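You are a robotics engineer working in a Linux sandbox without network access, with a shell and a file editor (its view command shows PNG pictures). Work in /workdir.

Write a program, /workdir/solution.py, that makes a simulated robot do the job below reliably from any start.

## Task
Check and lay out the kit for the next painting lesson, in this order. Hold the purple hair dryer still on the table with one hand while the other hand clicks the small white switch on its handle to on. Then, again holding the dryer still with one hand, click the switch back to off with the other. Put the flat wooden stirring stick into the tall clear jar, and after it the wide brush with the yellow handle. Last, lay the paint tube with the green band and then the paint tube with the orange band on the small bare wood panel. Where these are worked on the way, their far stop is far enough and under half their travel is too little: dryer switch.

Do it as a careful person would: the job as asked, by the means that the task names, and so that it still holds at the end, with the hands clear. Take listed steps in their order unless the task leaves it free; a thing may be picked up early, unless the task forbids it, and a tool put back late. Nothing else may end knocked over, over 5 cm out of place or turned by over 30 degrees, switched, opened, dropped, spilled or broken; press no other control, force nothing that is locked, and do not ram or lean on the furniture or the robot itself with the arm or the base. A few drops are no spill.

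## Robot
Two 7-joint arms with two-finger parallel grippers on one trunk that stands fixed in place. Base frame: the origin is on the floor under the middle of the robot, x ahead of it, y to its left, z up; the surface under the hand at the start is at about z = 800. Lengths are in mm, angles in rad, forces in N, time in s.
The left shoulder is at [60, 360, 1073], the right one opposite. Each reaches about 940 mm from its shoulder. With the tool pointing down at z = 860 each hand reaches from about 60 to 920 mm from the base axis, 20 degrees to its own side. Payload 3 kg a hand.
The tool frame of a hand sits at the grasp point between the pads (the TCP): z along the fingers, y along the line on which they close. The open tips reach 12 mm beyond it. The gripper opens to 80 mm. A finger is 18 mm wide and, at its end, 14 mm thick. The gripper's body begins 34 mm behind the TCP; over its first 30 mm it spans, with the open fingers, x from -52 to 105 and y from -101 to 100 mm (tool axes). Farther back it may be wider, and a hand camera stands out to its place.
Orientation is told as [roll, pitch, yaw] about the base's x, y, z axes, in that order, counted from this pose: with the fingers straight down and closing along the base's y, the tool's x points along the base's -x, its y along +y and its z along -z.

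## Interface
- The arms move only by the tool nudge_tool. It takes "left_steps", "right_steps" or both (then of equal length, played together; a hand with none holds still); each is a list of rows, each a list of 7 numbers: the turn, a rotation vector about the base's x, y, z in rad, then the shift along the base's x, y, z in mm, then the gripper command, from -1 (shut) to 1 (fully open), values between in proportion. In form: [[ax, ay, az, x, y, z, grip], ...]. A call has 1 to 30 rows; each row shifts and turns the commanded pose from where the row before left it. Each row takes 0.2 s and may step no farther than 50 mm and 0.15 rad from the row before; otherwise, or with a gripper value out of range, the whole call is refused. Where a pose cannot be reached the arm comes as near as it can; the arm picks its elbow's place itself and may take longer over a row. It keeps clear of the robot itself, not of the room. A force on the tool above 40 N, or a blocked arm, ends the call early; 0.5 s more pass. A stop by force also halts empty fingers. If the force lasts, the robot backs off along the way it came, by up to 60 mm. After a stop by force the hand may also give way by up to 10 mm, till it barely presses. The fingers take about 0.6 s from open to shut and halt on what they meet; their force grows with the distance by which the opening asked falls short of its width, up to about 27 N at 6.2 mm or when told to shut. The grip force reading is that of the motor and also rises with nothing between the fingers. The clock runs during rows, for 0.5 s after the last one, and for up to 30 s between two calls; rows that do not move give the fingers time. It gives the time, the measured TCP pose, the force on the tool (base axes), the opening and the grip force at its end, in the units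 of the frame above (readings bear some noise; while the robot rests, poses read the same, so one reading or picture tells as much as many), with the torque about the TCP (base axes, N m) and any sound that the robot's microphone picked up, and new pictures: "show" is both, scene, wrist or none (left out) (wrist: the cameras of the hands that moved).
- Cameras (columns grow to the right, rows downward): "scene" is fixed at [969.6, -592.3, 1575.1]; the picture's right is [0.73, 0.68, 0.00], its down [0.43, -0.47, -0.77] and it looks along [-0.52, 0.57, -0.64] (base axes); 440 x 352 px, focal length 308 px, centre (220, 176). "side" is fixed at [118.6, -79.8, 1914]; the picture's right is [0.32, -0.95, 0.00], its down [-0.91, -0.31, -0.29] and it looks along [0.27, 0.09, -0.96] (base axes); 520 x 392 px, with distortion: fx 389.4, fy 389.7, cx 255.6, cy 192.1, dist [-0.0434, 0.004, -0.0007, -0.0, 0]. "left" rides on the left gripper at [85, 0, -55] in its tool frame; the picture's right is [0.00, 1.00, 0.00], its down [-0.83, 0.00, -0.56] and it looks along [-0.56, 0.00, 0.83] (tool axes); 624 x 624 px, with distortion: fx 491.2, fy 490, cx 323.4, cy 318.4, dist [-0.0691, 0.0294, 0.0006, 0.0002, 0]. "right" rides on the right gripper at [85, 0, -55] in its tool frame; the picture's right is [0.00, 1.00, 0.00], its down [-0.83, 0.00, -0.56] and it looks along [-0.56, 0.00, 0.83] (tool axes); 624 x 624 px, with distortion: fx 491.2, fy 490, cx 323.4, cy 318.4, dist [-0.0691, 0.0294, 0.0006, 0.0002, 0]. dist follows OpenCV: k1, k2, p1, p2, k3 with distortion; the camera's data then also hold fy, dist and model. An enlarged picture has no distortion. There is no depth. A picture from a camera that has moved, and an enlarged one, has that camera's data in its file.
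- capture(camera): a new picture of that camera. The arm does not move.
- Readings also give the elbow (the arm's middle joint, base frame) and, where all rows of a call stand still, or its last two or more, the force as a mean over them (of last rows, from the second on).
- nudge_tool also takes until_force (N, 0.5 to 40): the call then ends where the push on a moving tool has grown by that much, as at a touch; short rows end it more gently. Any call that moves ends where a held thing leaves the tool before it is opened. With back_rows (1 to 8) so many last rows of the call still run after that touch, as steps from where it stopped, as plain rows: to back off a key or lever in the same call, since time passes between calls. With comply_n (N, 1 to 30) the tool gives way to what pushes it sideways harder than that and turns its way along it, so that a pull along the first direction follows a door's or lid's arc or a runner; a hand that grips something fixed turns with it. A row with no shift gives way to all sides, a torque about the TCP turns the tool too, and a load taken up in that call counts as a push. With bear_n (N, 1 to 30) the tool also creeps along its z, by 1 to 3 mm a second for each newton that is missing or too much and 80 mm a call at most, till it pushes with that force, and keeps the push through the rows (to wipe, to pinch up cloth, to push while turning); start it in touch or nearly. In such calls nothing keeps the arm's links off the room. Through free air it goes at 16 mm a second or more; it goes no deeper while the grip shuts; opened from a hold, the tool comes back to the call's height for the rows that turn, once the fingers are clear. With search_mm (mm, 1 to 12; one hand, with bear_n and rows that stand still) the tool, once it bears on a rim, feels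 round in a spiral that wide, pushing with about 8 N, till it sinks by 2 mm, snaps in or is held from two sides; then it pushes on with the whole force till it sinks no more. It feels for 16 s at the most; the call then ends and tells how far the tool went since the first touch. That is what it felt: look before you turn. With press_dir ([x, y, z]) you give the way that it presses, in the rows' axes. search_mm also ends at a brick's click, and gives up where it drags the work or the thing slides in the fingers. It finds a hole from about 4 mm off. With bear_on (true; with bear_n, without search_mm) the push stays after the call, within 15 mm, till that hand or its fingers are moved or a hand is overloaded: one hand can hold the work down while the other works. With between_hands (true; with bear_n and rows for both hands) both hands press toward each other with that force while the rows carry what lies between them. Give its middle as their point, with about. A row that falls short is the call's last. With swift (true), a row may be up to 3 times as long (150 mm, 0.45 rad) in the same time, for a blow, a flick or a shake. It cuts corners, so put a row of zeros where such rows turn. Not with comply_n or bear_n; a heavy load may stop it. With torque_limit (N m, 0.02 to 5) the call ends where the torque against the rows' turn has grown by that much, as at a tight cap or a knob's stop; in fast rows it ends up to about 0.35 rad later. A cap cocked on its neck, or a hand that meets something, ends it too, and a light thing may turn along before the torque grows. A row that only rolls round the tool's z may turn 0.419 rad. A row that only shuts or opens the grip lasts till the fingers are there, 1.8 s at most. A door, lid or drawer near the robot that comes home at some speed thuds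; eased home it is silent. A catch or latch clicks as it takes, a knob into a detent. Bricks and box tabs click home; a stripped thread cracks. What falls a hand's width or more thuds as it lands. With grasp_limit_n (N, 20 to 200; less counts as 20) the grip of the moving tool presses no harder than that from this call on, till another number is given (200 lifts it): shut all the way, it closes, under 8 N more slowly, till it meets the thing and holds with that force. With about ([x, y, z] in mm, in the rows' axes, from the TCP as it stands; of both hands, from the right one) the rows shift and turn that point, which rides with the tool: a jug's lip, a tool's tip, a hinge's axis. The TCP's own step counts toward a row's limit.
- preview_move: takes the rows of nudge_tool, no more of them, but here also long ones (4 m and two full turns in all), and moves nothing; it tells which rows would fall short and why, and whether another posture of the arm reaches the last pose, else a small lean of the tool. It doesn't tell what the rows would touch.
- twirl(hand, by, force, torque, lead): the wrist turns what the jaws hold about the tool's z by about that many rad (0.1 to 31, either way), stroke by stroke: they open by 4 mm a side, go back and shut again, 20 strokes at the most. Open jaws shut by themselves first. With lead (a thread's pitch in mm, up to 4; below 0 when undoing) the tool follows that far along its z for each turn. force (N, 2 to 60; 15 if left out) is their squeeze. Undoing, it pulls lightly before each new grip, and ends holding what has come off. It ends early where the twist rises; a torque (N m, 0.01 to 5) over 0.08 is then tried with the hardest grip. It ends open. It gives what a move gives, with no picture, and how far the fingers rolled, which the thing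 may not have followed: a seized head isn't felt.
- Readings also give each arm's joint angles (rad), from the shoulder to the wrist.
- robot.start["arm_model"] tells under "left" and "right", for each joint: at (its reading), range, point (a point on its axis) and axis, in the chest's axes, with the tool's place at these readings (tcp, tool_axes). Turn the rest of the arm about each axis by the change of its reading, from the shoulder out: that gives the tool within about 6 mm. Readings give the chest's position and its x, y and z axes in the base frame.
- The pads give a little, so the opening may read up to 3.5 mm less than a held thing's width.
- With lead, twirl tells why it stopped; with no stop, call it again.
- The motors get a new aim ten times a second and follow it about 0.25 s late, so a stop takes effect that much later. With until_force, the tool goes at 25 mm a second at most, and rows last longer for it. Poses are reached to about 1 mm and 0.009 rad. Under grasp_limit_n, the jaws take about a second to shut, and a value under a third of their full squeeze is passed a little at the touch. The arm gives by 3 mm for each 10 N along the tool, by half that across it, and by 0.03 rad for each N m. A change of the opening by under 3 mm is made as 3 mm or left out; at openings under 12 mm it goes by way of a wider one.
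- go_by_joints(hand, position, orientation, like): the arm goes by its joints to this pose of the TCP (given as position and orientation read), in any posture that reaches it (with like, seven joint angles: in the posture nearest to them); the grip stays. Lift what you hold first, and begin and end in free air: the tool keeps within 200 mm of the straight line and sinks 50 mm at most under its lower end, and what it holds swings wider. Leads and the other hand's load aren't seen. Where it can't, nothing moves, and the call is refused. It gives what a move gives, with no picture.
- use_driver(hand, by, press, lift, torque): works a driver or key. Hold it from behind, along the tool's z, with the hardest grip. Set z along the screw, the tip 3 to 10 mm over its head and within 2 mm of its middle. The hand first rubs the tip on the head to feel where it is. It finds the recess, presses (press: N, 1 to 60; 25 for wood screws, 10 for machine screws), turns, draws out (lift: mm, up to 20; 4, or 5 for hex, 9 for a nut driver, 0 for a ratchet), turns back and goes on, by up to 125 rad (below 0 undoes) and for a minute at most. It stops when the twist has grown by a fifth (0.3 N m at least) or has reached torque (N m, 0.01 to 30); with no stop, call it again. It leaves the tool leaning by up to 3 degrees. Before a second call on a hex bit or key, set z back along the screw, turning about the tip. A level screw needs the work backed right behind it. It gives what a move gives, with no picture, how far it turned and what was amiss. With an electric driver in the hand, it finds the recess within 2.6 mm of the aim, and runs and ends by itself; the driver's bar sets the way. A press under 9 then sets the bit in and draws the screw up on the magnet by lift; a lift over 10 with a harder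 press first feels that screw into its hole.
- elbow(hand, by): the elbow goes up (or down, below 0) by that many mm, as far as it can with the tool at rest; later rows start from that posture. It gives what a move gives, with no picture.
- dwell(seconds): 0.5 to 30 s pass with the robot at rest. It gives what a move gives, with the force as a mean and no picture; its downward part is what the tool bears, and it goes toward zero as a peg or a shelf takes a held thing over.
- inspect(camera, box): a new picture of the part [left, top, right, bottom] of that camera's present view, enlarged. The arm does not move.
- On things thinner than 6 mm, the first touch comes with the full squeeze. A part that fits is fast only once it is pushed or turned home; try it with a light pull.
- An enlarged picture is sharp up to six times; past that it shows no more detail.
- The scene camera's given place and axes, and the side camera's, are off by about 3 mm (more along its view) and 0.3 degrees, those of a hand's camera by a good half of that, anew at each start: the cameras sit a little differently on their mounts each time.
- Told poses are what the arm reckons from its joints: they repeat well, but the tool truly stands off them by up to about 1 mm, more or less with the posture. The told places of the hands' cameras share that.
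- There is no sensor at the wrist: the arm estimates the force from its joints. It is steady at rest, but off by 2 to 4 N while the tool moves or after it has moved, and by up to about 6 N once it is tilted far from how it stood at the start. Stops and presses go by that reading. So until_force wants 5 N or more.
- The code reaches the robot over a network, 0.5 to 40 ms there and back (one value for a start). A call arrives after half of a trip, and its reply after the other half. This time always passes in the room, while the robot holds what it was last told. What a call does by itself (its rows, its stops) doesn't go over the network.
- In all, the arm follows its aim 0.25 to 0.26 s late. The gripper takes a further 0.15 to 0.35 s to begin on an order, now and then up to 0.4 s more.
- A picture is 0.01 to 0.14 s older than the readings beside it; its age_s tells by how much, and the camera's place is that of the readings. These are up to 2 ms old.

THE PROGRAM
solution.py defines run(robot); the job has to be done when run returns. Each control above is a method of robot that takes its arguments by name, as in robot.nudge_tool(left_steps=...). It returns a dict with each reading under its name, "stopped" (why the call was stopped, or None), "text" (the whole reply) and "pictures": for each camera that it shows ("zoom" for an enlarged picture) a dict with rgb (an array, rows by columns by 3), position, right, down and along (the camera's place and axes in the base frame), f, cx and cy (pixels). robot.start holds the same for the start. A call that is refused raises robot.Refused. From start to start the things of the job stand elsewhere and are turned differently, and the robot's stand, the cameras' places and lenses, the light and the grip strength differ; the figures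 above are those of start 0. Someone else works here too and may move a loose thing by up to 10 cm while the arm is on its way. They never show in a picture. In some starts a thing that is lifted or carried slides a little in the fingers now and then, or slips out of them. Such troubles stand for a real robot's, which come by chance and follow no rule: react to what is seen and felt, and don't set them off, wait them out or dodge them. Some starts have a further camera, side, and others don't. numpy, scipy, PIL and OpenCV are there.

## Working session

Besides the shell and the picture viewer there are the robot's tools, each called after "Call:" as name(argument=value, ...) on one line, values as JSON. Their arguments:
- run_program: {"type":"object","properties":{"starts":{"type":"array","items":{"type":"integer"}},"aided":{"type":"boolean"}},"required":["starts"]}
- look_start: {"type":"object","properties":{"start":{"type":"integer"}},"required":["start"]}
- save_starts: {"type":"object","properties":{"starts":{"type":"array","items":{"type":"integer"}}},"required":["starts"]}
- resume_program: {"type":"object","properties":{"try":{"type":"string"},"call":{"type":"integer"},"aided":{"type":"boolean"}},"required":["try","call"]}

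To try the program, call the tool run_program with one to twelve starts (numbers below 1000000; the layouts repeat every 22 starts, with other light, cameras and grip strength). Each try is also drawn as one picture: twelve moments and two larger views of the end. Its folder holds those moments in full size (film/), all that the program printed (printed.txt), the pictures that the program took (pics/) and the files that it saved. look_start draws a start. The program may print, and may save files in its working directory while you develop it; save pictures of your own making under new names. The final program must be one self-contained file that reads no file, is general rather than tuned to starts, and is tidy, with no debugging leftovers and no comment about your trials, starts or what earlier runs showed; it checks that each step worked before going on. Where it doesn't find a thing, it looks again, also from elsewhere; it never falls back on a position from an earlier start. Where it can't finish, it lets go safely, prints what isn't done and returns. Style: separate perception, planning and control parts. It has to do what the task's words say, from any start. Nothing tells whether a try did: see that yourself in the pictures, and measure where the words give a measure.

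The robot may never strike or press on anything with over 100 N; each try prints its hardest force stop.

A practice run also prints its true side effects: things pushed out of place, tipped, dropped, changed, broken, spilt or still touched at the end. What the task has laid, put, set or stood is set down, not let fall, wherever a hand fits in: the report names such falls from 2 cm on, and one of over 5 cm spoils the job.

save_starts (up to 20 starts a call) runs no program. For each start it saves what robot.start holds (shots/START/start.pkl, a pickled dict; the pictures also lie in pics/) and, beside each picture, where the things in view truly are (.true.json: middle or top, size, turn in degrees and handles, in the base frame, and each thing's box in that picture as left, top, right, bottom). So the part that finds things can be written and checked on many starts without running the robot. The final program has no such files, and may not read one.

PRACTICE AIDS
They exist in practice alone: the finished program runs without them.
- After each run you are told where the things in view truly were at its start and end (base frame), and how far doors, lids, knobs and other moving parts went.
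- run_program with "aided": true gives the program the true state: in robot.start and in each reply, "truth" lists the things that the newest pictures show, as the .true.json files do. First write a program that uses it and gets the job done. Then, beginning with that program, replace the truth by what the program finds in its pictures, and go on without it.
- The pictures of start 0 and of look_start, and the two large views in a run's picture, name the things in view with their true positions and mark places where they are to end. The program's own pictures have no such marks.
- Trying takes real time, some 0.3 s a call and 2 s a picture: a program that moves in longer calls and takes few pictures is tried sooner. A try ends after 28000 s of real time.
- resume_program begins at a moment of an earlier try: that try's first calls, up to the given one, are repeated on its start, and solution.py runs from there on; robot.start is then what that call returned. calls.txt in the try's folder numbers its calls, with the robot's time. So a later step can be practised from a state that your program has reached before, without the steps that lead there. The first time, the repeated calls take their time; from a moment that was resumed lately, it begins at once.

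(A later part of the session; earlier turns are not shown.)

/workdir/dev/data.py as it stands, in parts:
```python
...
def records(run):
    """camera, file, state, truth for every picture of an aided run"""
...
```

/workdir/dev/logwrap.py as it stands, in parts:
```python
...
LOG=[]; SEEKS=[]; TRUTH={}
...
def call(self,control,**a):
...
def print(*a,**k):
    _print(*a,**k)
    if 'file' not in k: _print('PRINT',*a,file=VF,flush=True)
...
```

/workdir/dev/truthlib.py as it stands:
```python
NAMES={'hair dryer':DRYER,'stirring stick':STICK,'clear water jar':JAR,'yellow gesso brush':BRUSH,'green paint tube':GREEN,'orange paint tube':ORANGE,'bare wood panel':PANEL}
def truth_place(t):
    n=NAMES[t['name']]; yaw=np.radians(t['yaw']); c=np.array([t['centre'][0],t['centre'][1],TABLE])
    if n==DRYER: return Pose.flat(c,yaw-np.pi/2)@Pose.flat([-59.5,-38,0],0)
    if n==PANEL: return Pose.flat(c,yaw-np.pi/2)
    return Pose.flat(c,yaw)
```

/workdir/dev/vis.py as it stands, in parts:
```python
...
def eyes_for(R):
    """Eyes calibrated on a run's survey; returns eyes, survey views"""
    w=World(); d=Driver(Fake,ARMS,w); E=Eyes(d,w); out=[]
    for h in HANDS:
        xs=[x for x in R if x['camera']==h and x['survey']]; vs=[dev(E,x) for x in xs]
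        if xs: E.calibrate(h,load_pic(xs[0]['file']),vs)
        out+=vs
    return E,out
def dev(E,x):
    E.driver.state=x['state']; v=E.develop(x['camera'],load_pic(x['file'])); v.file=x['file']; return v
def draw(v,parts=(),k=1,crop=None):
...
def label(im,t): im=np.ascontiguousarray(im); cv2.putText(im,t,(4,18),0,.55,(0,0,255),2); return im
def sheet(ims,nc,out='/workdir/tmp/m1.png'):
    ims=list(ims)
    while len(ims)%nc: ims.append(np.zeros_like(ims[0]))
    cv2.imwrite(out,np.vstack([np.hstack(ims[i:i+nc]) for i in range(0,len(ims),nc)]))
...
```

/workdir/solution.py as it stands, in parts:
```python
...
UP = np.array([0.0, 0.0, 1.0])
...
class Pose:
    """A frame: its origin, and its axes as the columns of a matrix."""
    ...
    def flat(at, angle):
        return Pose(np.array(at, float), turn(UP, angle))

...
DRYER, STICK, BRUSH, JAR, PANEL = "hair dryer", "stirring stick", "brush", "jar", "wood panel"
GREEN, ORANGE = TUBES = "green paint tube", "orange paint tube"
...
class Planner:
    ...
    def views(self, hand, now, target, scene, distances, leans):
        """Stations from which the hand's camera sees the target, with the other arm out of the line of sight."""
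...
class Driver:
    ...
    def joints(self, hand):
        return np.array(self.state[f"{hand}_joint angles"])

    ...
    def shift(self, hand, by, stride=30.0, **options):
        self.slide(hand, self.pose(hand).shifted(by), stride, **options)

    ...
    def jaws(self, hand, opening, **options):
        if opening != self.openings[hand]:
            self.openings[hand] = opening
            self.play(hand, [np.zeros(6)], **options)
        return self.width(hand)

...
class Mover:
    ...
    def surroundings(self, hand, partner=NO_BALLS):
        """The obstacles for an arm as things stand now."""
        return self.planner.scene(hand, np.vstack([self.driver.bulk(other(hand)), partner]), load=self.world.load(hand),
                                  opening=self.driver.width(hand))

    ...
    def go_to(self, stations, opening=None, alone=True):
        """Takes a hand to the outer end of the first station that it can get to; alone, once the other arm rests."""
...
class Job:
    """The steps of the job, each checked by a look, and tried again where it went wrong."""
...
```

View /workdir/runs/011_start1032/film.png

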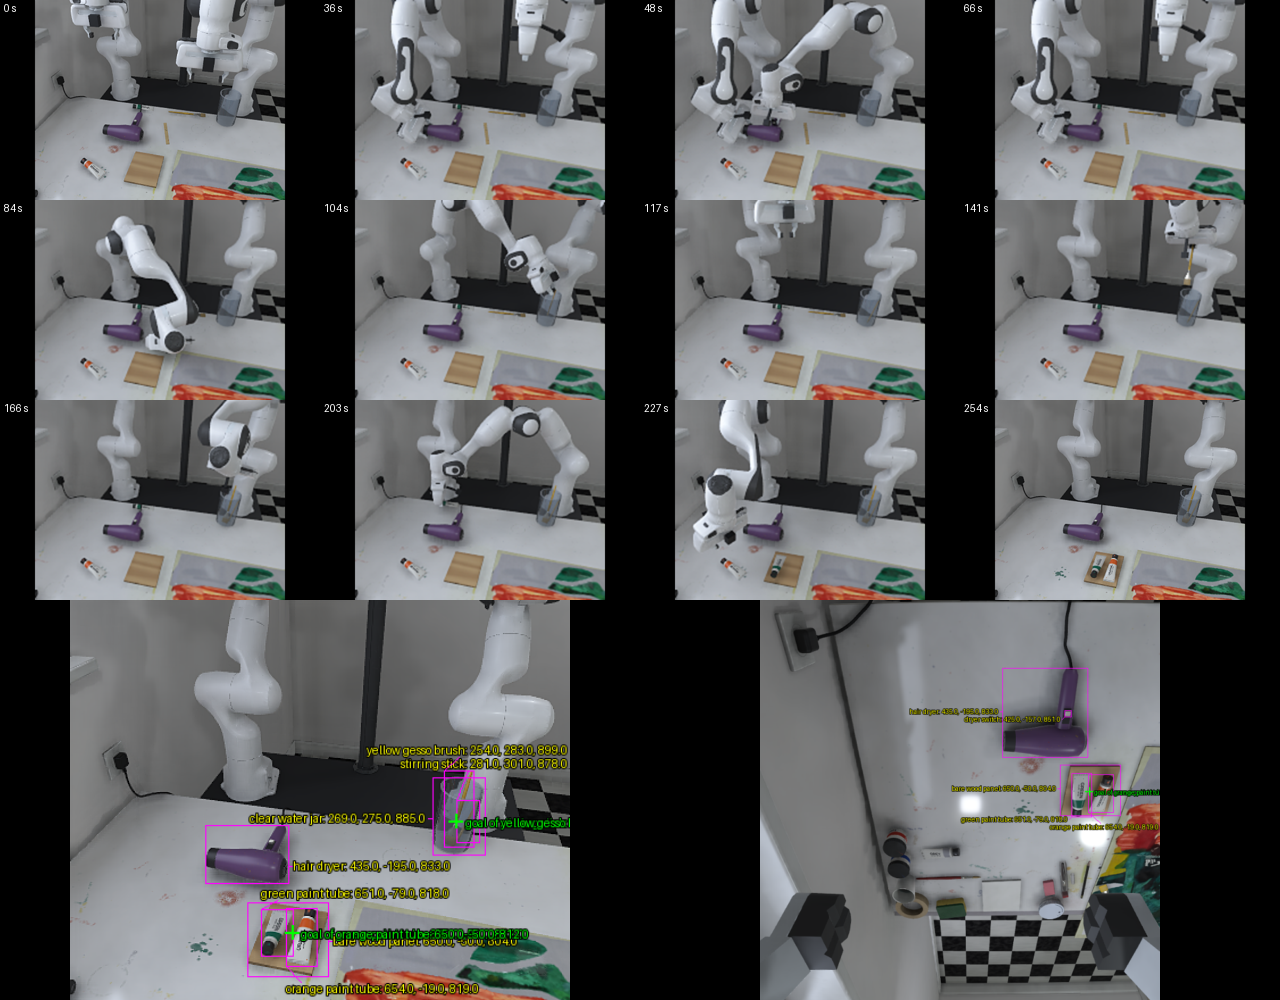

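Call:
run_program(starts=[11008,13210,15411,17614,19815,22016])

```text
start 11008: the program ran to its end; ended at 241 s after 146 calls; force stops 0; side effects: none; picture: runs/012_start11008/film.png
truly, at the start (base frame, mm): hair dryer middle [590.0, -194.0, 835.0], turned 90.0 degrees; dryer switch middle [599.0, -232.0, 855.0], slid to 0.0 (shut 0.0, open 13.0); stirring stick middle [456.0, -92.0, 801.0], turned -73.0 degrees; clear water jar middle [517.0, 292.0, 885.0], turned -93.0 degrees; yellow gesso brush middle [380.0, -22.0, 805.0], turned 76.0 degrees; green paint tube middle [366.0, -223.0, 809.0], turned 101.0 degrees; bare wood panel middle [700.0, -50.0, 804.0], turned 90.0 degrees; orange paint tube middle [869.0, -106.0, 810.0], turned -26.0 degrees
truly, at the end (base frame, mm): hair dryer middle [591.0, -193.0, 835.0], turned 91.0 degrees; dryer switch middle [600.0, -231.0, 855.0], slid to 0.0 (shut 0.0, open 13.0); stirring stick middle [537.0, 311.0, 878.0], turned -131.0 degrees; clear water jar middle [517.0, 292.0, 885.0], turned -93.0 degrees; yellow gesso brush middle [527.0, 282.0, 898.0], turned 135.0 degrees; green paint tube middle [711.0, -81.0, 818.0], turned -180.0 degrees; bare wood panel middle [700.0, -50.0, 804.0], turned 90.0 degrees; orange paint tube middle [704.0, -18.0, 819.0], turned 0.0 degrees
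truly, parts that move: dryer switch slides from 0 (shut) to 13 (open) mm: 0 at the start, 0 to 13 on the way, 0 at the end
Done.

start 13210: the program ran to its end; ended at 251 s after 154 calls; force stops 0; side effects: none; picture: runs/012_start13210/film.png
truly, at the start (base frame, mm): hair dryer middle [640.0, -94.0, 835.0], turned 90.0 degrees; dryer switch middle [649.0, -132.0, 855.0], slid to 0.0 (shut 0.0, open 13.0); stirring stick middle [482.0, 32.0, 801.0], turned -19.0 degrees; clear water jar middle [544.0, 235.0, 885.0], turned -19.0 degrees; yellow gesso brush middle [417.0, 311.0, 805.0], turned -106.0 degrees; green paint tube middle [431.0, -93.0, 809.0], turned 114.0 degrees; bare wood panel middle [750.0, 50.0, 804.0], turned 90.0 degrees; orange paint tube middle [843.0, -210.0, 810.0], turned 55.0 degrees
truly, at the end (base frame, mm): hair dryer middle [640.0, -94.0, 835.0], turned 90.0 degrees; dryer switch middle [650.0, -132.0, 855.0], slid to 0.0 (shut 0.0, open 13.0); stirring stick middle [562.0, 255.0, 878.0], turned -135.0 degrees; clear water jar middle [544.0, 235.0, 885.0], turned -19.0 degrees; yellow gesso brush middle [556.0, 224.0, 898.0], turned 137.0 degrees; green paint tube middle [755.0, 20.0, 818.0], turned 180.0 degrees; bare wood panel middle [750.0, 50.0, 804.0], turned 90.0 degrees; orange paint tube middle [735.0, 80.0, 819.0], turned 0.0 degrees
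truly, parts that move: dryer switch slides from 0 (shut) to 13 (open) mm: 0 at the start, 0 to 13 on the way, 0 at the end
grip x-70 z15 p0.70 r0.00 s+1 -> x-77 z15 p0.70 r0.00 s+1 @ 90
seek wood panel True @ 141
Done.

start 15411: the program ran to its end; ended at 245 s after 148 calls; force stops 0; side effects: none; picture: runs/012_start15411/film.png
truly, at the start (base frame, mm): hair dryer middle [590.0, -144.0, 835.0], turned 90.0 degrees; dryer switch middle [599.0, -182.0, 855.0], slid to 0.0 (shut 0.0, open 13.0); stirring stick middle [328.0, 14.0, 801.0], turned 101.0 degrees; clear water jar middle [375.0, 286.0, 885.0], turned -98.0 degrees; yellow gesso brush middle [414.0, 148.0, 805.0], turned 2.0 degrees; green paint tube middle [348.0, -168.0, 809.0], turned -45.0 degrees; bare wood panel middle [700.0, 0.0, 804.0], turned 90.0 degrees; orange paint tube middle [766.0, -237.0, 811.0], turned -98.0 degrees; hair dryer cord middle [465.0, -366.0, 807.0]
truly, at the end (base frame, mm): hair dryer middle [591.0, -144.0, 835.0], turned 90.0 degrees; dryer switch middle [600.0, -182.0, 855.0], slid to 0.0 (shut 0.0, open 13.0); stirring stick middle [351.0, 300.0, 878.0], turned -35.0 degrees; clear water jar middle [375.0, 286.0, 885.0], turned -98.0 degrees; yellow gesso brush middle [382.0, 303.0, 899.0], turned 68.0 degrees; green paint tube middle [700.0, 31.0, 818.0], turned 1.0 degrees; bare wood panel middle [700.0, 0.0, 804.0], turned 90.0 degrees; orange paint tube middle [700.0, -26.0, 819.0], turned 177.0 degrees
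truly, parts that move: dryer switch slides from 0 (shut) to 13 (open) mm: 0 at the start, 0 to 13 on the way, 0 at the end
Done.

start 17614: the program ran to its end; ended at 253 s after 154 calls; force stops 0; side effects: none; picture: runs/012_start17614/film.png
truly, at the start (base frame, mm): hair dryer middle [456.0, -46.0, 833.0], turned 170.0 degrees; dryer switch middle [495.0, -42.0, 852.0], slid to -0.0 (shut 0.0, open 13.0); stirring stick middle [344.0, -135.0, 801.0], turned -88.0 degrees; clear water jar middle [446.0, 217.0, 885.0], turned 26.0 degrees; yellow gesso brush middle [340.0, 205.0, 805.0], turned -92.0 degrees; green paint tube middle [268.0, -175.0, 809.0], turned 25.0 degrees; bare wood panel middle [748.0, 9.0, 804.0], turned -87.0 degrees; orange paint tube middle [799.0, -144.0, 810.0], turned 139.0 degrees
truly, at the end (base frame, mm): hair dryer middle [455.0, -46.0, 833.0], turned 171.0 degrees; dryer switch middle [495.0, -42.0, 852.0], slid to -0.0 (shut 0.0, open 13.0); stirring stick middle [420.0, 229.0, 878.0], turned 143.0 degrees; clear water jar middle [446.0, 217.0, 885.0], turned 26.0 degrees; yellow gesso brush middle [428.0, 218.0, 900.0], turned -179.0 degrees; green paint tube middle [743.0, 40.0, 818.0], turned 3.0 degrees; bare wood panel middle [748.0, 9.0, 804.0], turned -87.0 degrees; orange paint tube middle [748.0, -21.0, 819.0], turned -178.0 degrees
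truly, parts that move: dryer switch slides from 0 (shut) to 13 (open) mm: -0 at the start, -0 to 13 on the way, -0 at the end
Done.

start 19815: the program ran to its end; ended at 254 s after 159 calls; force stops 0; side effects: none; picture: runs/012_start19815/film.png
truly, at the start (base frame, mm): hair dryer middle [640.0, -144.0, 835.0], turned 90.0 degrees; dryer switch middle [649.0, -182.0, 855.0], slid to 0.0 (shut 0.0, open 13.0); stirring stick middle [424.0, 9.0, 801.0], turned 162.0 degrees; clear water jar middle [519.0, 232.0, 885.0], turned -32.0 degrees; yellow gesso brush middle [400.0, 155.0, 805.0], turned -97.0 degrees; green paint tube middle [466.0, -87.0, 809.0], turned 32.0 degrees; bare wood panel middle [750.0, 0.0, 804.0], turned 90.0 degrees; orange paint tube middle [840.0, -163.0, 810.0], turned 121.0 degrees
truly, at the end (base frame, mm): hair dryer middle [641.0, -144.0, 835.0], turned 89.0 degrees; dryer switch middle [650.0, -182.0, 855.0], slid to 0.0 (shut 0.0, open 13.0); stirring stick middle [498.0, 222.0, 877.0], turned 20.0 degrees; clear water jar middle [519.0, 232.0, 885.0], turned -32.0 degrees; yellow gesso brush middle [509.0, 229.0, 897.0], turned -172.0 degrees; green paint tube middle [750.0, 30.0, 818.0], turned 1.0 degrees; bare wood panel middle [750.0, 0.0, 804.0], turned 90.0 degrees; orange paint tube middle [749.0, -30.0, 819.0], turned -180.0 degrees
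truly, parts that move: dryer switch slides from 0 (shut) to 13 (open) mm: 0 at the start, 0 to 13 on the way, 0 at the end
seek wood panel True @ 144
Done.

start 22016: the program ran to its end; ended at 257 s after 150 calls; force stops 0; side effects: hair dryer was pushed out of place; hair dryer cord was pushed out of place; picture: runs/012_start22016/film.png
truly, at the start (base frame, mm): hair dryer middle [590.0, -94.0, 835.0], turned 90.0 degrees; dryer switch middle [599.0, -132.0, 855.0], slid to 0.0 (shut 0.0, open 13.0); stirring stick middle [411.0, 198.0, 801.0], turned 82.0 degrees; clear water jar middle [437.0, 373.0, 885.0], turned 38.0 degrees; yellow gesso brush middle [297.0, 182.0, 805.0], turned -86.0 degrees; green paint tube middle [388.0, -100.0, 809.0], turned -29.0 degrees; bare wood panel middle [700.0, 50.0, 804.0], turned 90.0 degrees; orange paint tube middle [742.0, -167.0, 812.0], turned 97.0 degrees
truly, at the end (base frame, mm): hair dryer middle [736.0, -37.0, 834.0], turned 161.0 degrees; dryer switch middle [772.0, -40.0, 858.0], slid to 0.0 (shut 0.0, open 13.0); stirring stick middle [411.0, 378.0, 878.0], turned -13.0 degrees; clear water jar middle [437.0, 373.0, 885.0], turned 38.0 degrees; yellow gesso brush middle [428.0, 390.0, 899.0], turned -63.0 degrees; green paint tube middle [705.0, 21.0, 818.0], turned 0.0 degrees; bare wood panel middle [700.0, 50.0, 804.0], turned 90.0 degrees; orange paint tube middle [693.0, 85.0, 819.0], turned -1.0 degrees
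truly, parts that move: dryer switch slides from 0 (shut) to 13 (open) mm: 0 at the start, 0 to 13 on the way, 0 at the end
grip x-58 z14 p0.30 r0.00 s+1 -> x-70 z10 p0.31 r0.00 s+1 @ 91
Done.
```

```bash
cd /workdir && n=$(grep -n -m1 'take orange' runs/012_start22016/verbose.txt | cut -d: -f1); sed -n "$n,\$p" runs/012_start22016/verbose.txt | cut -c1-170; grep -n 'saw hair' runs/012_start22016/verbose.txt | tail -4
```

```text
> take orange paint tube
> find wood panel orange paint tube
> go_to
  [125] 212.4 go_by left p=[299.7, 370.2, 1452.7] F=[0.1, 0.3, 0.9] w=79.5 
  [126] 213.6 nudge right p=[300.1, -369.8, 1453.0] F=[-0.1, 1.0, -0.7] w=52.2 
  [127] 216.4 go_by right p=[740.2, -148.6, 948.5] F=[1.3, 1.2, 0.4] w=52.2 
< go_to right cost 0.6 [ 740.  -148.1  818.5] x20 z18 p0.00 r0.00 s-1 0.0s
  [128] capture right
> confirm orange paint tube
    saw orange paint tube [ 741.7 -164.4  800. ] 98 q0.74 sh1.00  
< confirm True 0.3s
> nearby
< nearby None 0.0s
> find wood panel orange paint tube
> go_to
  [129] 222.5 go_by right p=[739.4, -144.9, 949.9] F=[0.0, 0.7, 0.1] w=52.2 
< go_to right cost 1.2 [ 739.  -144.5  819.7] x20 z20 p0.25 r0.00 s+1 0.0s
  [130] capture right
> confirm orange paint tube
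    saw orange paint tube [ 743.  -168.5  800. ] 100 q0.77 sh1.00  
< confirm True 0.3s
> nearby
< nearby right cost 0.6 [ 739.5 -148.8  819.7] x20 z20 p0.25 r0.00 s+1 0.0s
  [131] 223.9 nudge right p=[738.8, -148.7, 949.6] F=[-0.3, 1.2, 0.4] w=52.2 
  [132] 225.1 nudge right p=[739.8, -148.4, 865.3] F=[-0.2, 1.2, 0.4] w=52.2 
  [133] capture right
> confirm orange paint tube
    saw orange paint tube [ 743.1 -169.3  800. ] 100 q0.79 sh1.00  
< confirm True 0.2s
> grasp orange paint tube
  [134] 226.1 nudge right p=[740.3, -150.3, 843.7] F=[-0.7, 1.7, -0.2] w=52.2 
  [135] 228.3 nudge right p=[738.5, -148.8, 819.6] F=[1.1, 1.2, 1.9] w=52.2 
  [136] 230.5 nudge right p=[738.5, -149.1, 820.0] F=[0.9, 1.4, 1.4] w=32.5 
  [137] 231.8 nudge right p=[738.3, -149.1, 849.6] F=[-1.1, 1.5, -2.1] w=32.5 
  [138] 233.2 nudge right p=[738.6, -149.7, 950.0] F=[1.0, 1.3, -2.6] w=32.8 
> put right
> find wood panel
> go_to
  [139] 239.4 go_by right p=[712.8, 81.6, 929.1] F=[2.1, -0.4, -1.3] w=32.5 
< go_to right cost 0.3 [713.1  81.4 829. ]  0.0s
  [140] capture right
> confirm wood panel
    saw green paint tube [704.4  20.6 809. ] 1 q0.90 sh0.93  
    saw wood panel [699.4  51.  800. ] -0 q0.90 sh0.44  
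< confirm True 0.3s
> nearby
< nearby right cost 0.3 [711.9  81.  829. ]  0.0s
> lay
  [141] 240.7 nudge right p=[712.7, 81.0, 929.4] F=[2.0, 0.2, -1.1] w=32.5 
  [142] 241.9 nudge right p=[711.7, 80.6, 858.9] F=[1.4, 0.4, -0.3] w=32.5 
  [143] 247.0 nudge right p=[711.3, 80.9, 827.1] F=[1.4, 2.0, 0.9] w=32.5 stopped in row 22 (right hand): the force on the tool changed by as much as was asked; the comma
  [144] 248.2 nudge right p=[711.3, 80.8, 827.0] F=[1.4, 1.9, 0.5] w=43.5 
  [145] 249.5 nudge right p=[711.1, 81.0, 926.7] F=[1.0, 1.9, -1.7] w=43.5 
> is_in_place orange paint tube
> find wood panel
> view_of
> go_to
  [146] 250.8 nudge right p=[711.8, 80.3, 927.1] F=[0.7, 2.0, -1.4] w=80.0 
  [147] 252.1 go_by right p=[677.8, 50.9, 1010.5] F=[2.1, 3.1, -0.8] w=80.0 
< go_to right cost 0.2 [ 677.9   51.  1010.4]  0.0s
  [148] capture right
    saw green paint tube [704.   20.7 809. ] 0 q0.81 sh1.00  
    saw orange paint tube [690.9  85.8 809. ] -1 q0.81 sh1.00  
    saw wood panel [699.1  50.9 800. ] -0 q0.99 sh0.46  
< is_in_place True 0.6s
  [149] 254.9 go_by right p=[614.5, -238.3, 1291.5] F=[3.0, 1.7, -0.8] w=80.0 
  [150] 257.1 go_by right p=[299.5, -369.9, 1453.5] F=[1.4, -0.5, 0.1] w=80.0 
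PRINT Done.
cpu 28.992555813
53:    saw hair dryer [ 531.8 -131.5  800. ] -1 q0.93 sh0.64  
58:    saw hair dryer [ 531.8 -131.7  800. ] -1 q0.94 sh0.64  
63:    saw hair dryer [ 530.4 -131.   800. ] -1 q0.91 sh0.48  
74:    saw hair dryer [ 531.5 -132.   800. ] -0 q0.91 sh0.53  
```

View /workdir/runs/012_start22016/film.png

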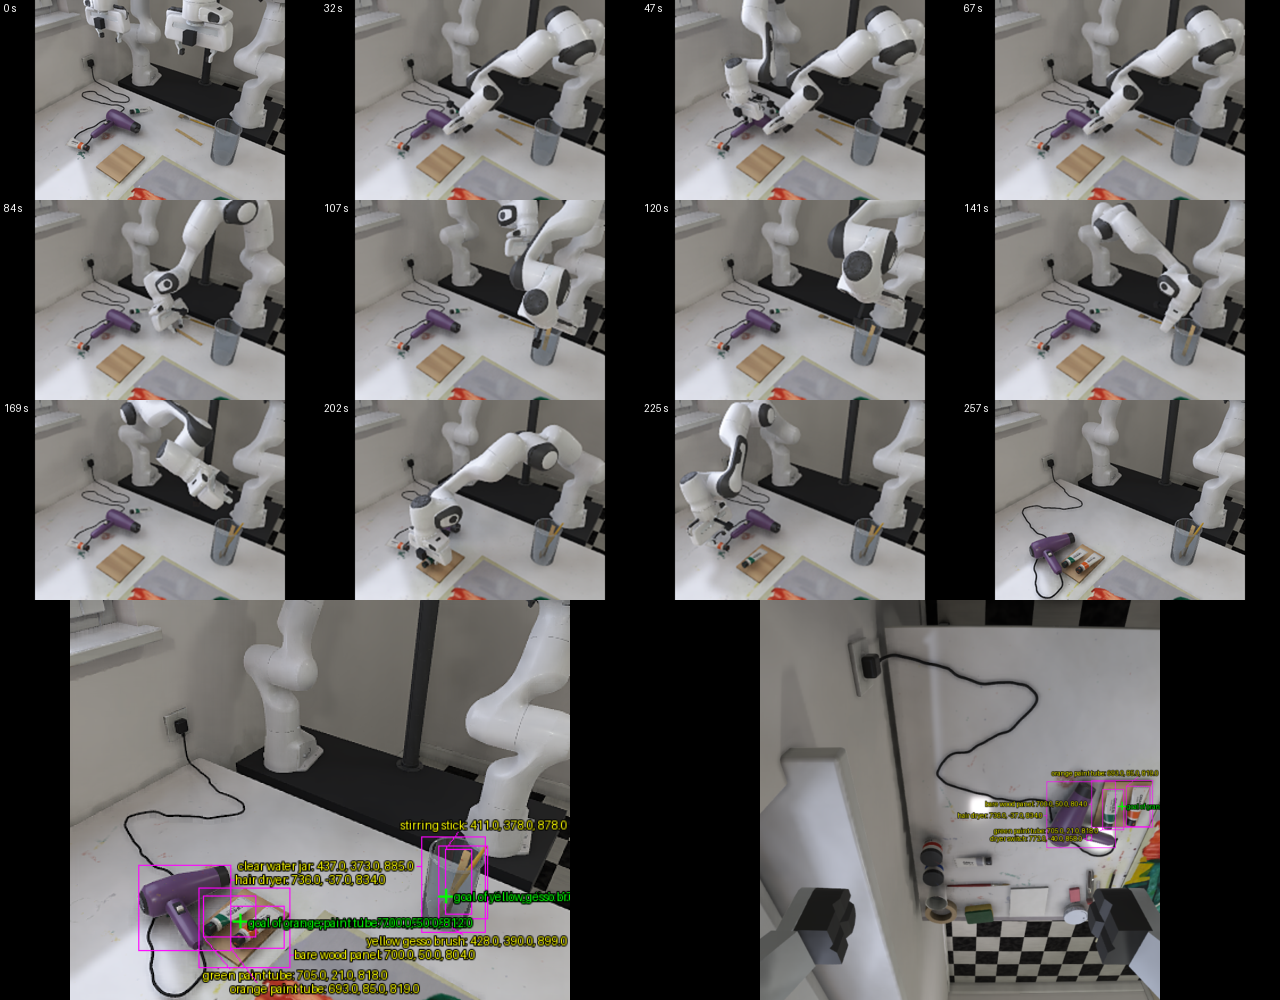

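```bash
cd /workdir && cat > tmp/t1.py <<'E'
exec(open('/workdir/dev/vis.py').read())
ims=[]
for run,calls in (('012_start22016',(128,130,133,140)),):
    R=records(run); E,_=eyes_for(R)
    for x in R:
        if x.get('call') in calls:
            v=dev(E,x); ims.append(label(draw(v),str(x['call'])))
sheet(ims,2)
E
python tmp/t1.py
```

```text
(no output)
```

View /workdir/tmp/m1.png

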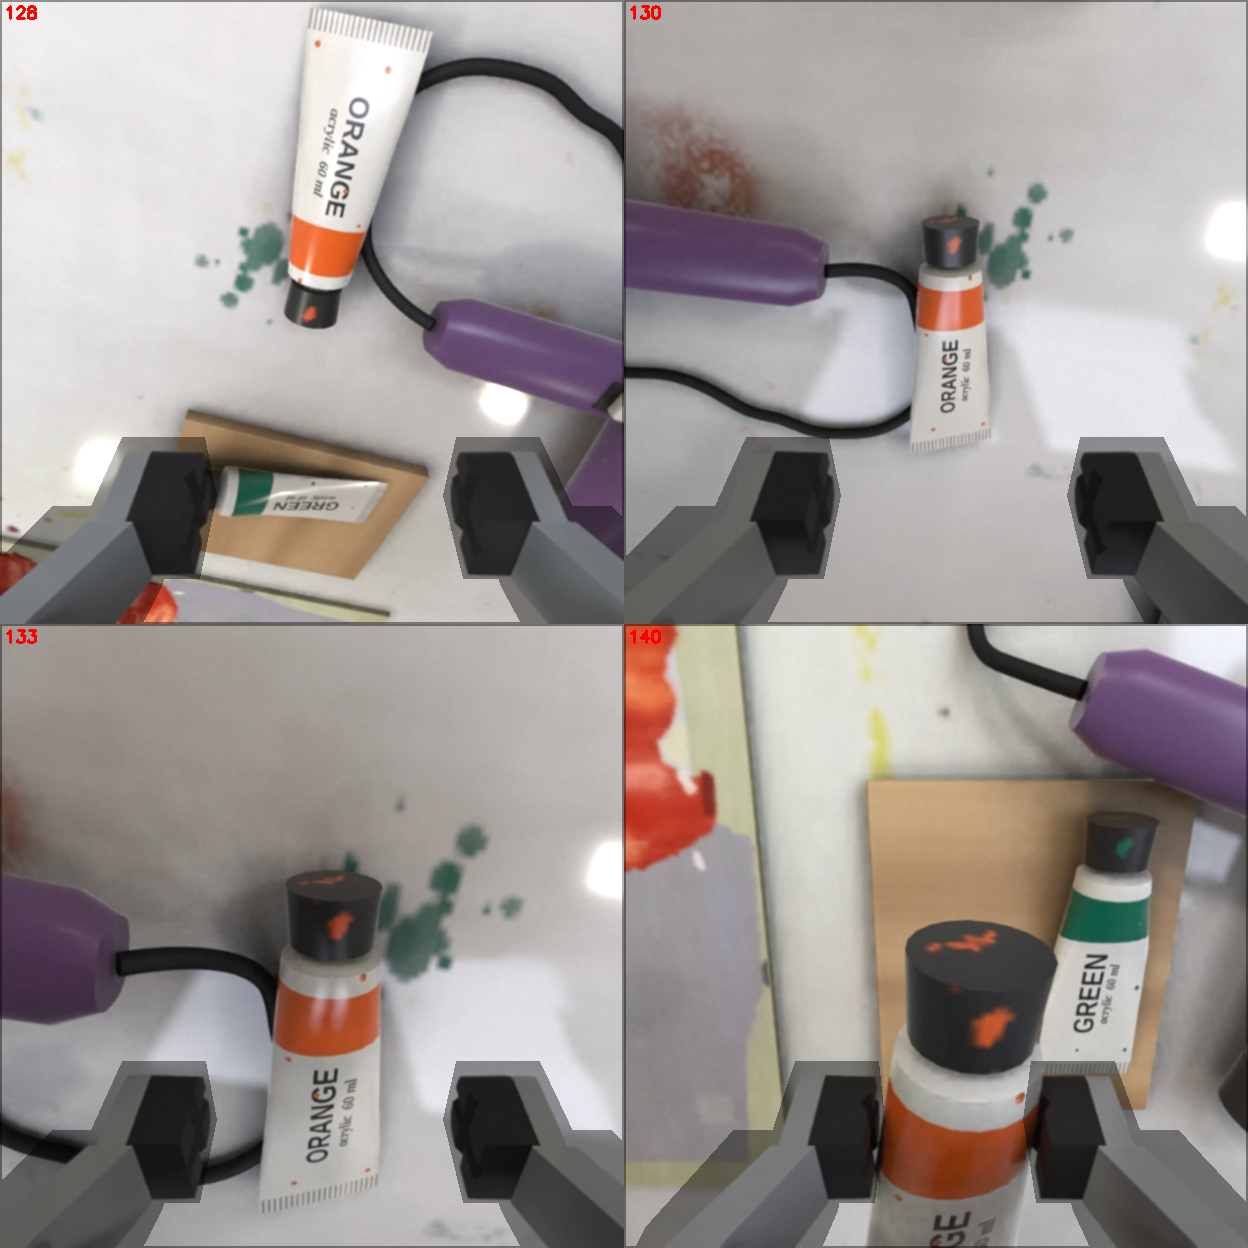

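```bash
cd /workdir && cp -r src src_v3 && cp solution.py tmp/solution_v3.py && cat > dev/exp1.py <<'E'

def run(robot):
    J=Job(robot); d=J.driver; w=J.world
    w.places={DRYER:Pose.flat([531,-132,800],0),ORANGE:Pose.flat([743,-168,800],1.73),JAR:Pose.flat([437,373,800],0),PANEL:Pose.flat([700,50,800],0)}
    d.openings['right']=52.0
    tgt=np.array([720,-150,830.]); sc=J.mover.surroundings('left')
    st=J.planner.views('left',d.joints('left'),tgt,sc,(300,360),(1.05,0.9,0.8))
    J.mover.go_to(st,lambda _:80.0,alone=False)
    def shot(tag):
        r=d.call('capture',camera='left'); d.call('capture',camera='right'); s=d.call('dwell',seconds=0.5)
        print(tag,s['right_position'],s['right_ft_force'],s['right_gripper_width'],[(t['name'][:10],t['centre'],t.get('yaw')) for t in r.get('truth') or [] if t['name'] in('hair dryer','orange paint tube')])
    shot('open'); d.jaws('right',0.0,grasp_limit_n=20); shot('shut')
    for h in (20,20,30,60): d.shift('right',h*UP,10.0); shot('lift')
    pickle.dump(LOG,open('log.pkl','wb'))
E
cat src/[a-f]*.py dev/truthlib.py dev/logwrap.py dev/exp1.py > solution.py; sed -n 133,137p runs/012_start22016/calls.txt | cut -c1-150
```

```text
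133 225.1 s capture
134 226.1 s nudge_tool
135 228.3 s nudge_tool
136 230.5 s nudge_tool
137 231.8 s nudge_tool
```

Call:
resume_program(try="runs/012_start22016", call=135, aided=true)

```text
start 22016: the program ran to its end; ended at 245 s after 24 calls; force stops 0; side effects: orange tube is still touched; picture: runs/013_start22016/film.png
truly, at the start (base frame, mm): hair dryer middle [590.0, -94.0, 835.0], turned 90.0 degrees; dryer switch middle [599.0, -132.0, 855.0], slid to 0.0 (shut 0.0, open 13.0); stirring stick middle [411.0, 198.0, 801.0], turned 82.0 degrees; clear water jar middle [437.0, 373.0, 885.0], turned 38.0 degrees; yellow gesso brush middle [297.0, 182.0, 805.0], turned -86.0 degrees; green paint tube middle [388.0, -100.0, 809.0], turned -29.0 degrees; bare wood panel middle [700.0, 50.0, 804.0], turned 90.0 degrees; orange paint tube middle [742.0, -167.0, 812.0], turned 97.0 degrees
truly, at the end (base frame, mm): hair dryer middle [597.0, -94.0, 835.0], turned 91.0 degrees; dryer switch middle [607.0, -132.0, 855.0], slid to 0.0 (shut 0.0, open 13.0); stirring stick middle [411.0, 378.0, 878.0], turned -13.0 degrees; clear water jar middle [437.0, 373.0, 885.0], turned 38.0 degrees; yellow gesso brush middle [428.0, 390.0, 899.0], turned -63.0 degrees; green paint tube middle [705.0, 21.0, 818.0], turned 0.0 degrees; bare wood panel middle [700.0, 50.0, 804.0], turned 90.0 degrees; orange paint tube middle [741.0, -167.0, 942.0], turned 96.0 degrees; grey paint tube middle [913.0, -356.0, 809.0], turned 102.0 degrees; red paint lid middle [850.0, -475.0, 855.0], turned 180.0 degrees; hair dryer cord middle [457.0, -318.0, 807.0]; red paint jar middle [850.0, -475.0, 829.0], turned -180.0 degrees; clear brush tube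 middle [1029.0, 37.0, 810.0], turned -168.0 degrees; red round brush middle [1025.0, -335.0, 805.0], turned 93.0 degrees; brown pointed brush middle [1027.0, 36.0, 808.0], turned 12.0 degrees; blue paint lid middle [935.0, -475.0, 855.0], turned 160.0 degrees
truly, parts that move: dryer switch slides from 0 (shut) to 13 (open) mm: 0 at the start, 0 to 13 on the way, 0 at the end
open [738.7, -148.8, 819.6] [0.1, 1.8, 0.9] 52.2 [('hair dryer', [591.0, -94.0, 835.0], 90.0), ('orange pai', [743.0, -167.0, 812.0], 99.0)]
shut [739.1, -149.4, 820.2] [0.1, 1.4, 0.2] 32.5 [('hair dryer', [597.0, -94.0, 835.0], 91.0), ('orange pai', [741.0, -167.0, 813.0], 96.0)]
lift [739.2, -149.5, 839.7] [-0.3, 1.0, -1.9] 32.5 [('hair dryer', [597.0, -94.0, 835.0], 91.0), ('orange pai', [741.0, -167.0, 832.0], 96.0)]
lift [739.2, -149.3, 859.9] [0.2, 0.4, -2.0] 32.5 [('hair dryer', [597.0, -94.0, 835.0], 91.0), ('orange pai', [741.0, -167.0, 853.0], 96.0)]
lift [739.1, -149.1, 889.9] [0.5, 1.7, -2.2] 32.5 [('hair dryer', [597.0, -94.0, 835.0], 91.0), ('orange pai', [741.0, -167.0, 882.0], 96.0)]
lift [738.5, -149.2, 949.7] [0.4, 0.9, -1.2] 32.5 [('hair dryer', [597.0, -94.0, 835.0], 91.0), ('orange pai', [741.0, -167.0, 942.0], 96.0)]
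```

```bash
cd /workdir && ls runs/013_start22016/pics | grep png | tr '\n' ' ' && python - <<'E'
import cv2,glob,numpy as np
fs=[f for f in sorted(glob.glob('/workdir/runs/013_start22016/pics/*.png')) if '/000' not in f]
L=[f for f in fs if 'left' in f][-6:]; R=[f for f in fs if 'right' in f][-6:]
a=[cv2.resize(cv2.imread(f)[100:500,110:510],(400,400)) for f in L]; b=[cv2.resize(cv2.imread(f),(400,400),interpolation=cv2.INTER_AREA) for f in R]
k=[0,1,3,5]
cv2.imwrite('/workdir/tmp/m1.png',np.vstack([np.hstack([a[i] for i in k]),np.hstack([b[i] for i in k])]))
E
```

```text
165_left.png 166_right.png 169_left.png 170_right.png 173_left.png 174_right.png 178_left.png 179_right.png 182_left.png 183_right.png 186_left.png 187_right.png 
```

View /workdir/tmp/m1.png

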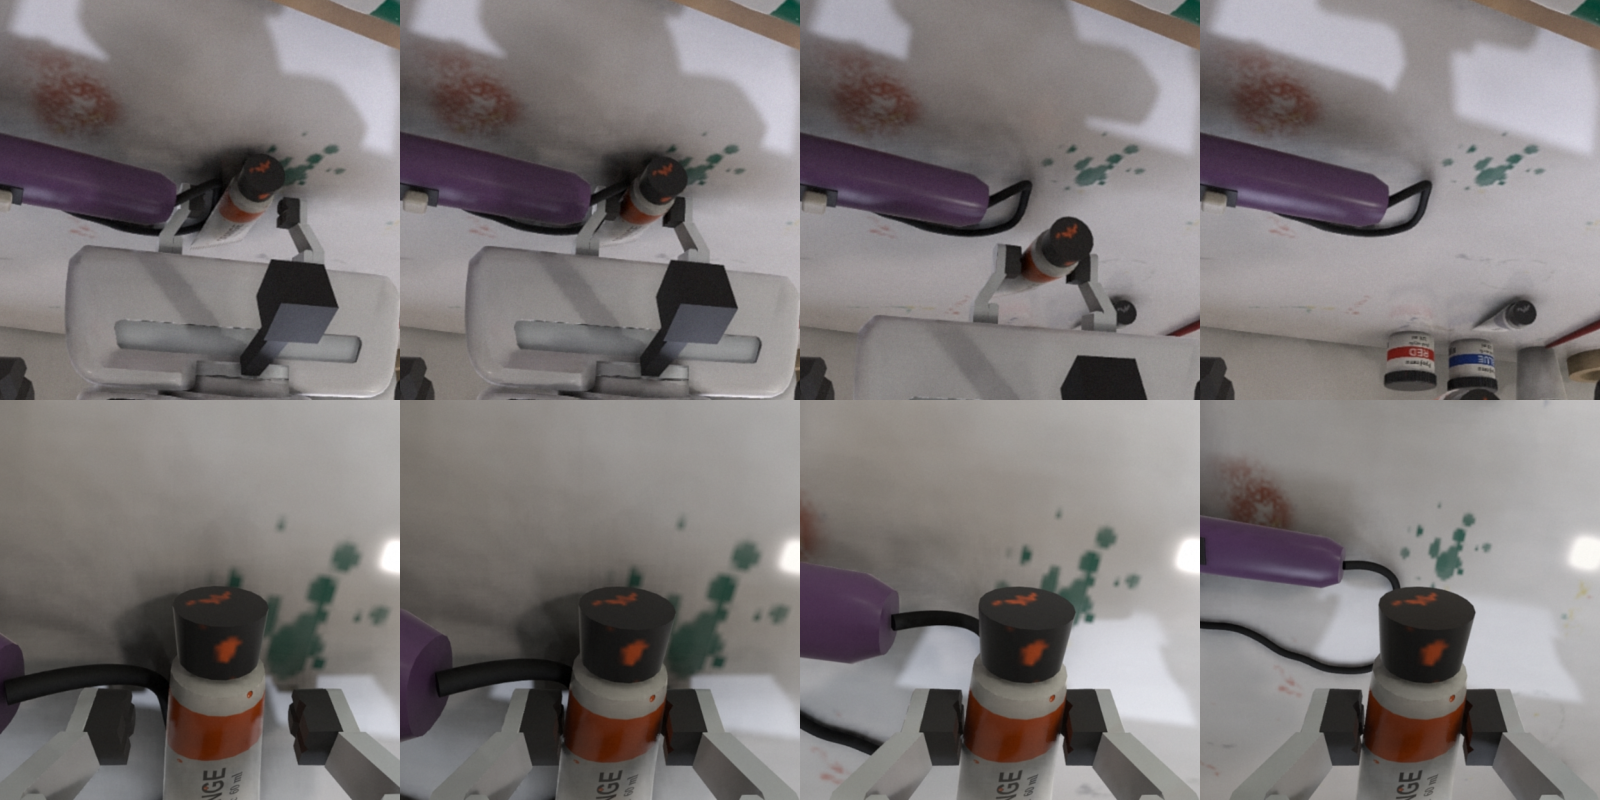

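```bash
cd /workdir && sed -i "s/^    shot('open'); d.jaws.*/    shot('30')/; s/for h in (20,20,30,60)/for h in (20,30,50)/; s/d.openings\['right'\]=52.0/d.openings['right']=0.0/" dev/exp1.py && cat src/[a-f]*.py dev/truthlib.py dev/logwrap.py dev/exp1.py > solution.py
```

```text
(no output)
```

Call:
resume_program(try="runs/012_start22016", call=137, aided=true)

```text
start 22016: the program ran to its end; ended at 243 s after 16 calls; force stops 0; side effects: hair dryer was pushed out of place; orange tube is still touched; hair dryer cord is still touched; picture: runs/014_start22016/film.png
truly, at the start (base frame, mm): hair dryer middle [590.0, -94.0, 835.0], turned 90.0 degrees; dryer switch middle [599.0, -132.0, 855.0], slid to 0.0 (shut 0.0, open 13.0); stirring stick middle [411.0, 198.0, 801.0], turned 82.0 degrees; clear water jar middle [437.0, 373.0, 885.0], turned 38.0 degrees; yellow gesso brush middle [297.0, 182.0, 805.0], turned -86.0 degrees; green paint tube middle [388.0, -100.0, 809.0], turned -29.0 degrees; bare wood panel middle [700.0, 50.0, 804.0], turned 90.0 degrees; orange paint tube middle [742.0, -167.0, 812.0], turned 97.0 degrees
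truly, at the end (base frame, mm): hair dryer middle [617.0, -90.0, 877.0], turned 95.0 degrees; dryer switch middle [614.0, -128.0, 897.0], slid to 0.0 (shut 0.0, open 13.0); stirring stick middle [411.0, 378.0, 878.0], turned -13.0 degrees; clear water jar middle [437.0, 373.0, 885.0], turned 38.0 degrees; yellow gesso brush middle [428.0, 390.0, 899.0], turned -63.0 degrees; green paint tube middle [705.0, 21.0, 818.0], turned 0.0 degrees; bare wood panel middle [700.0, 50.0, 804.0], turned 90.0 degrees; orange paint tube middle [741.0, -167.0, 943.0], turned 95.0 degrees; grey paint tube middle [913.0, -356.0, 809.0], turned 102.0 degrees; hair dryer cord middle [454.0, -316.0, 829.0]; red paint lid middle [850.0, -475.0, 855.0], turned 180.0 degrees; clear brush tube middle [1029.0, 37.0, 810.0], turned -168.0 degrees; brown pointed brush middle [1027.0, 36.0, 808.0], turned 12.0 degrees; clear brush guard middle [1033.0, 68.0, 806.0], turned -167.0 degrees; red paint jar middle [850.0, -475.0, 829.0], turned -180.0 degrees; red round brush middle [1025.0, -335.0, 805.0], turned 93.0 degrees
truly, parts that move: dryer switch slides from 0 (shut) to 13 (open) mm: 0 at the start, 0 to 0 on the way, 0 at the end
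30 [738.3, -148.9, 849.4] [-0.4, 1.4, -2.0] 32.8 [('hair dryer', [596.0, -95.0, 847.0], 91.0), ('orange pai', [741.0, -168.0, 843.0], 95.0)]
lift [738.5, -149.0, 869.9] [-0.7, 1.3, -3.0] 32.8 [('hair dryer', [595.0, -93.0, 853.0], 92.0), ('orange pai', [741.0, -167.0, 863.0], 95.0)]
lift [738.9, -149.2, 900.0] [-0.1, 0.1, -2.1] 32.8 [('hair dryer', [599.0, -93.0, 863.0], 93.0), ('orange pai', [741.0, -167.0, 893.0], 95.0)]
lift [738.7, -149.0, 950.0] [-0.8, 0.3, -1.9] 32.8 [('hair dryer', [617.0, -90.0, 877.0], 95.0), ('orange pai', [741.0, -167.0, 944.0], 95.0)]
```

```bash
cd /workdir && python - <<'E'
import cv2,glob,numpy as np
fs=[f for f in sorted(glob.glob('/workdir/runs/014_start22016/pics/*.png')) if '/000' not in f]
L=[f for f in fs if 'left' in f][-4:]; R=[f for f in fs if 'right' in f][-4:]; print(L,R)
a=[cv2.resize(cv2.imread(f)[150:600,90:540],(400,400)) for f in L]; b=[cv2.resize(cv2.imread(f),(400,400),interpolation=cv2.INTER_AREA) for f in R]
cv2.imwrite('/workdir/tmp/m1.png',np.vstack([np.hstack(a),np.hstack(b)]))
E
```

```text
['/workdir/runs/014_start22016/pics/168_left.png', '/workdir/runs/014_start22016/pics/172_left.png', '/workdir/runs/014_start22016/pics/177_left.png', '/workdir/runs/014_start22016/pics/181_left.png'] ['/workdir/runs/014_start22016/pics/169_right.png', '/workdir/runs/014_start22016/pics/173_right.png', '/workdir/runs/014_start22016/pics/178_right.png', '/workdir/runs/014_start22016/pics/182_right.png']
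```

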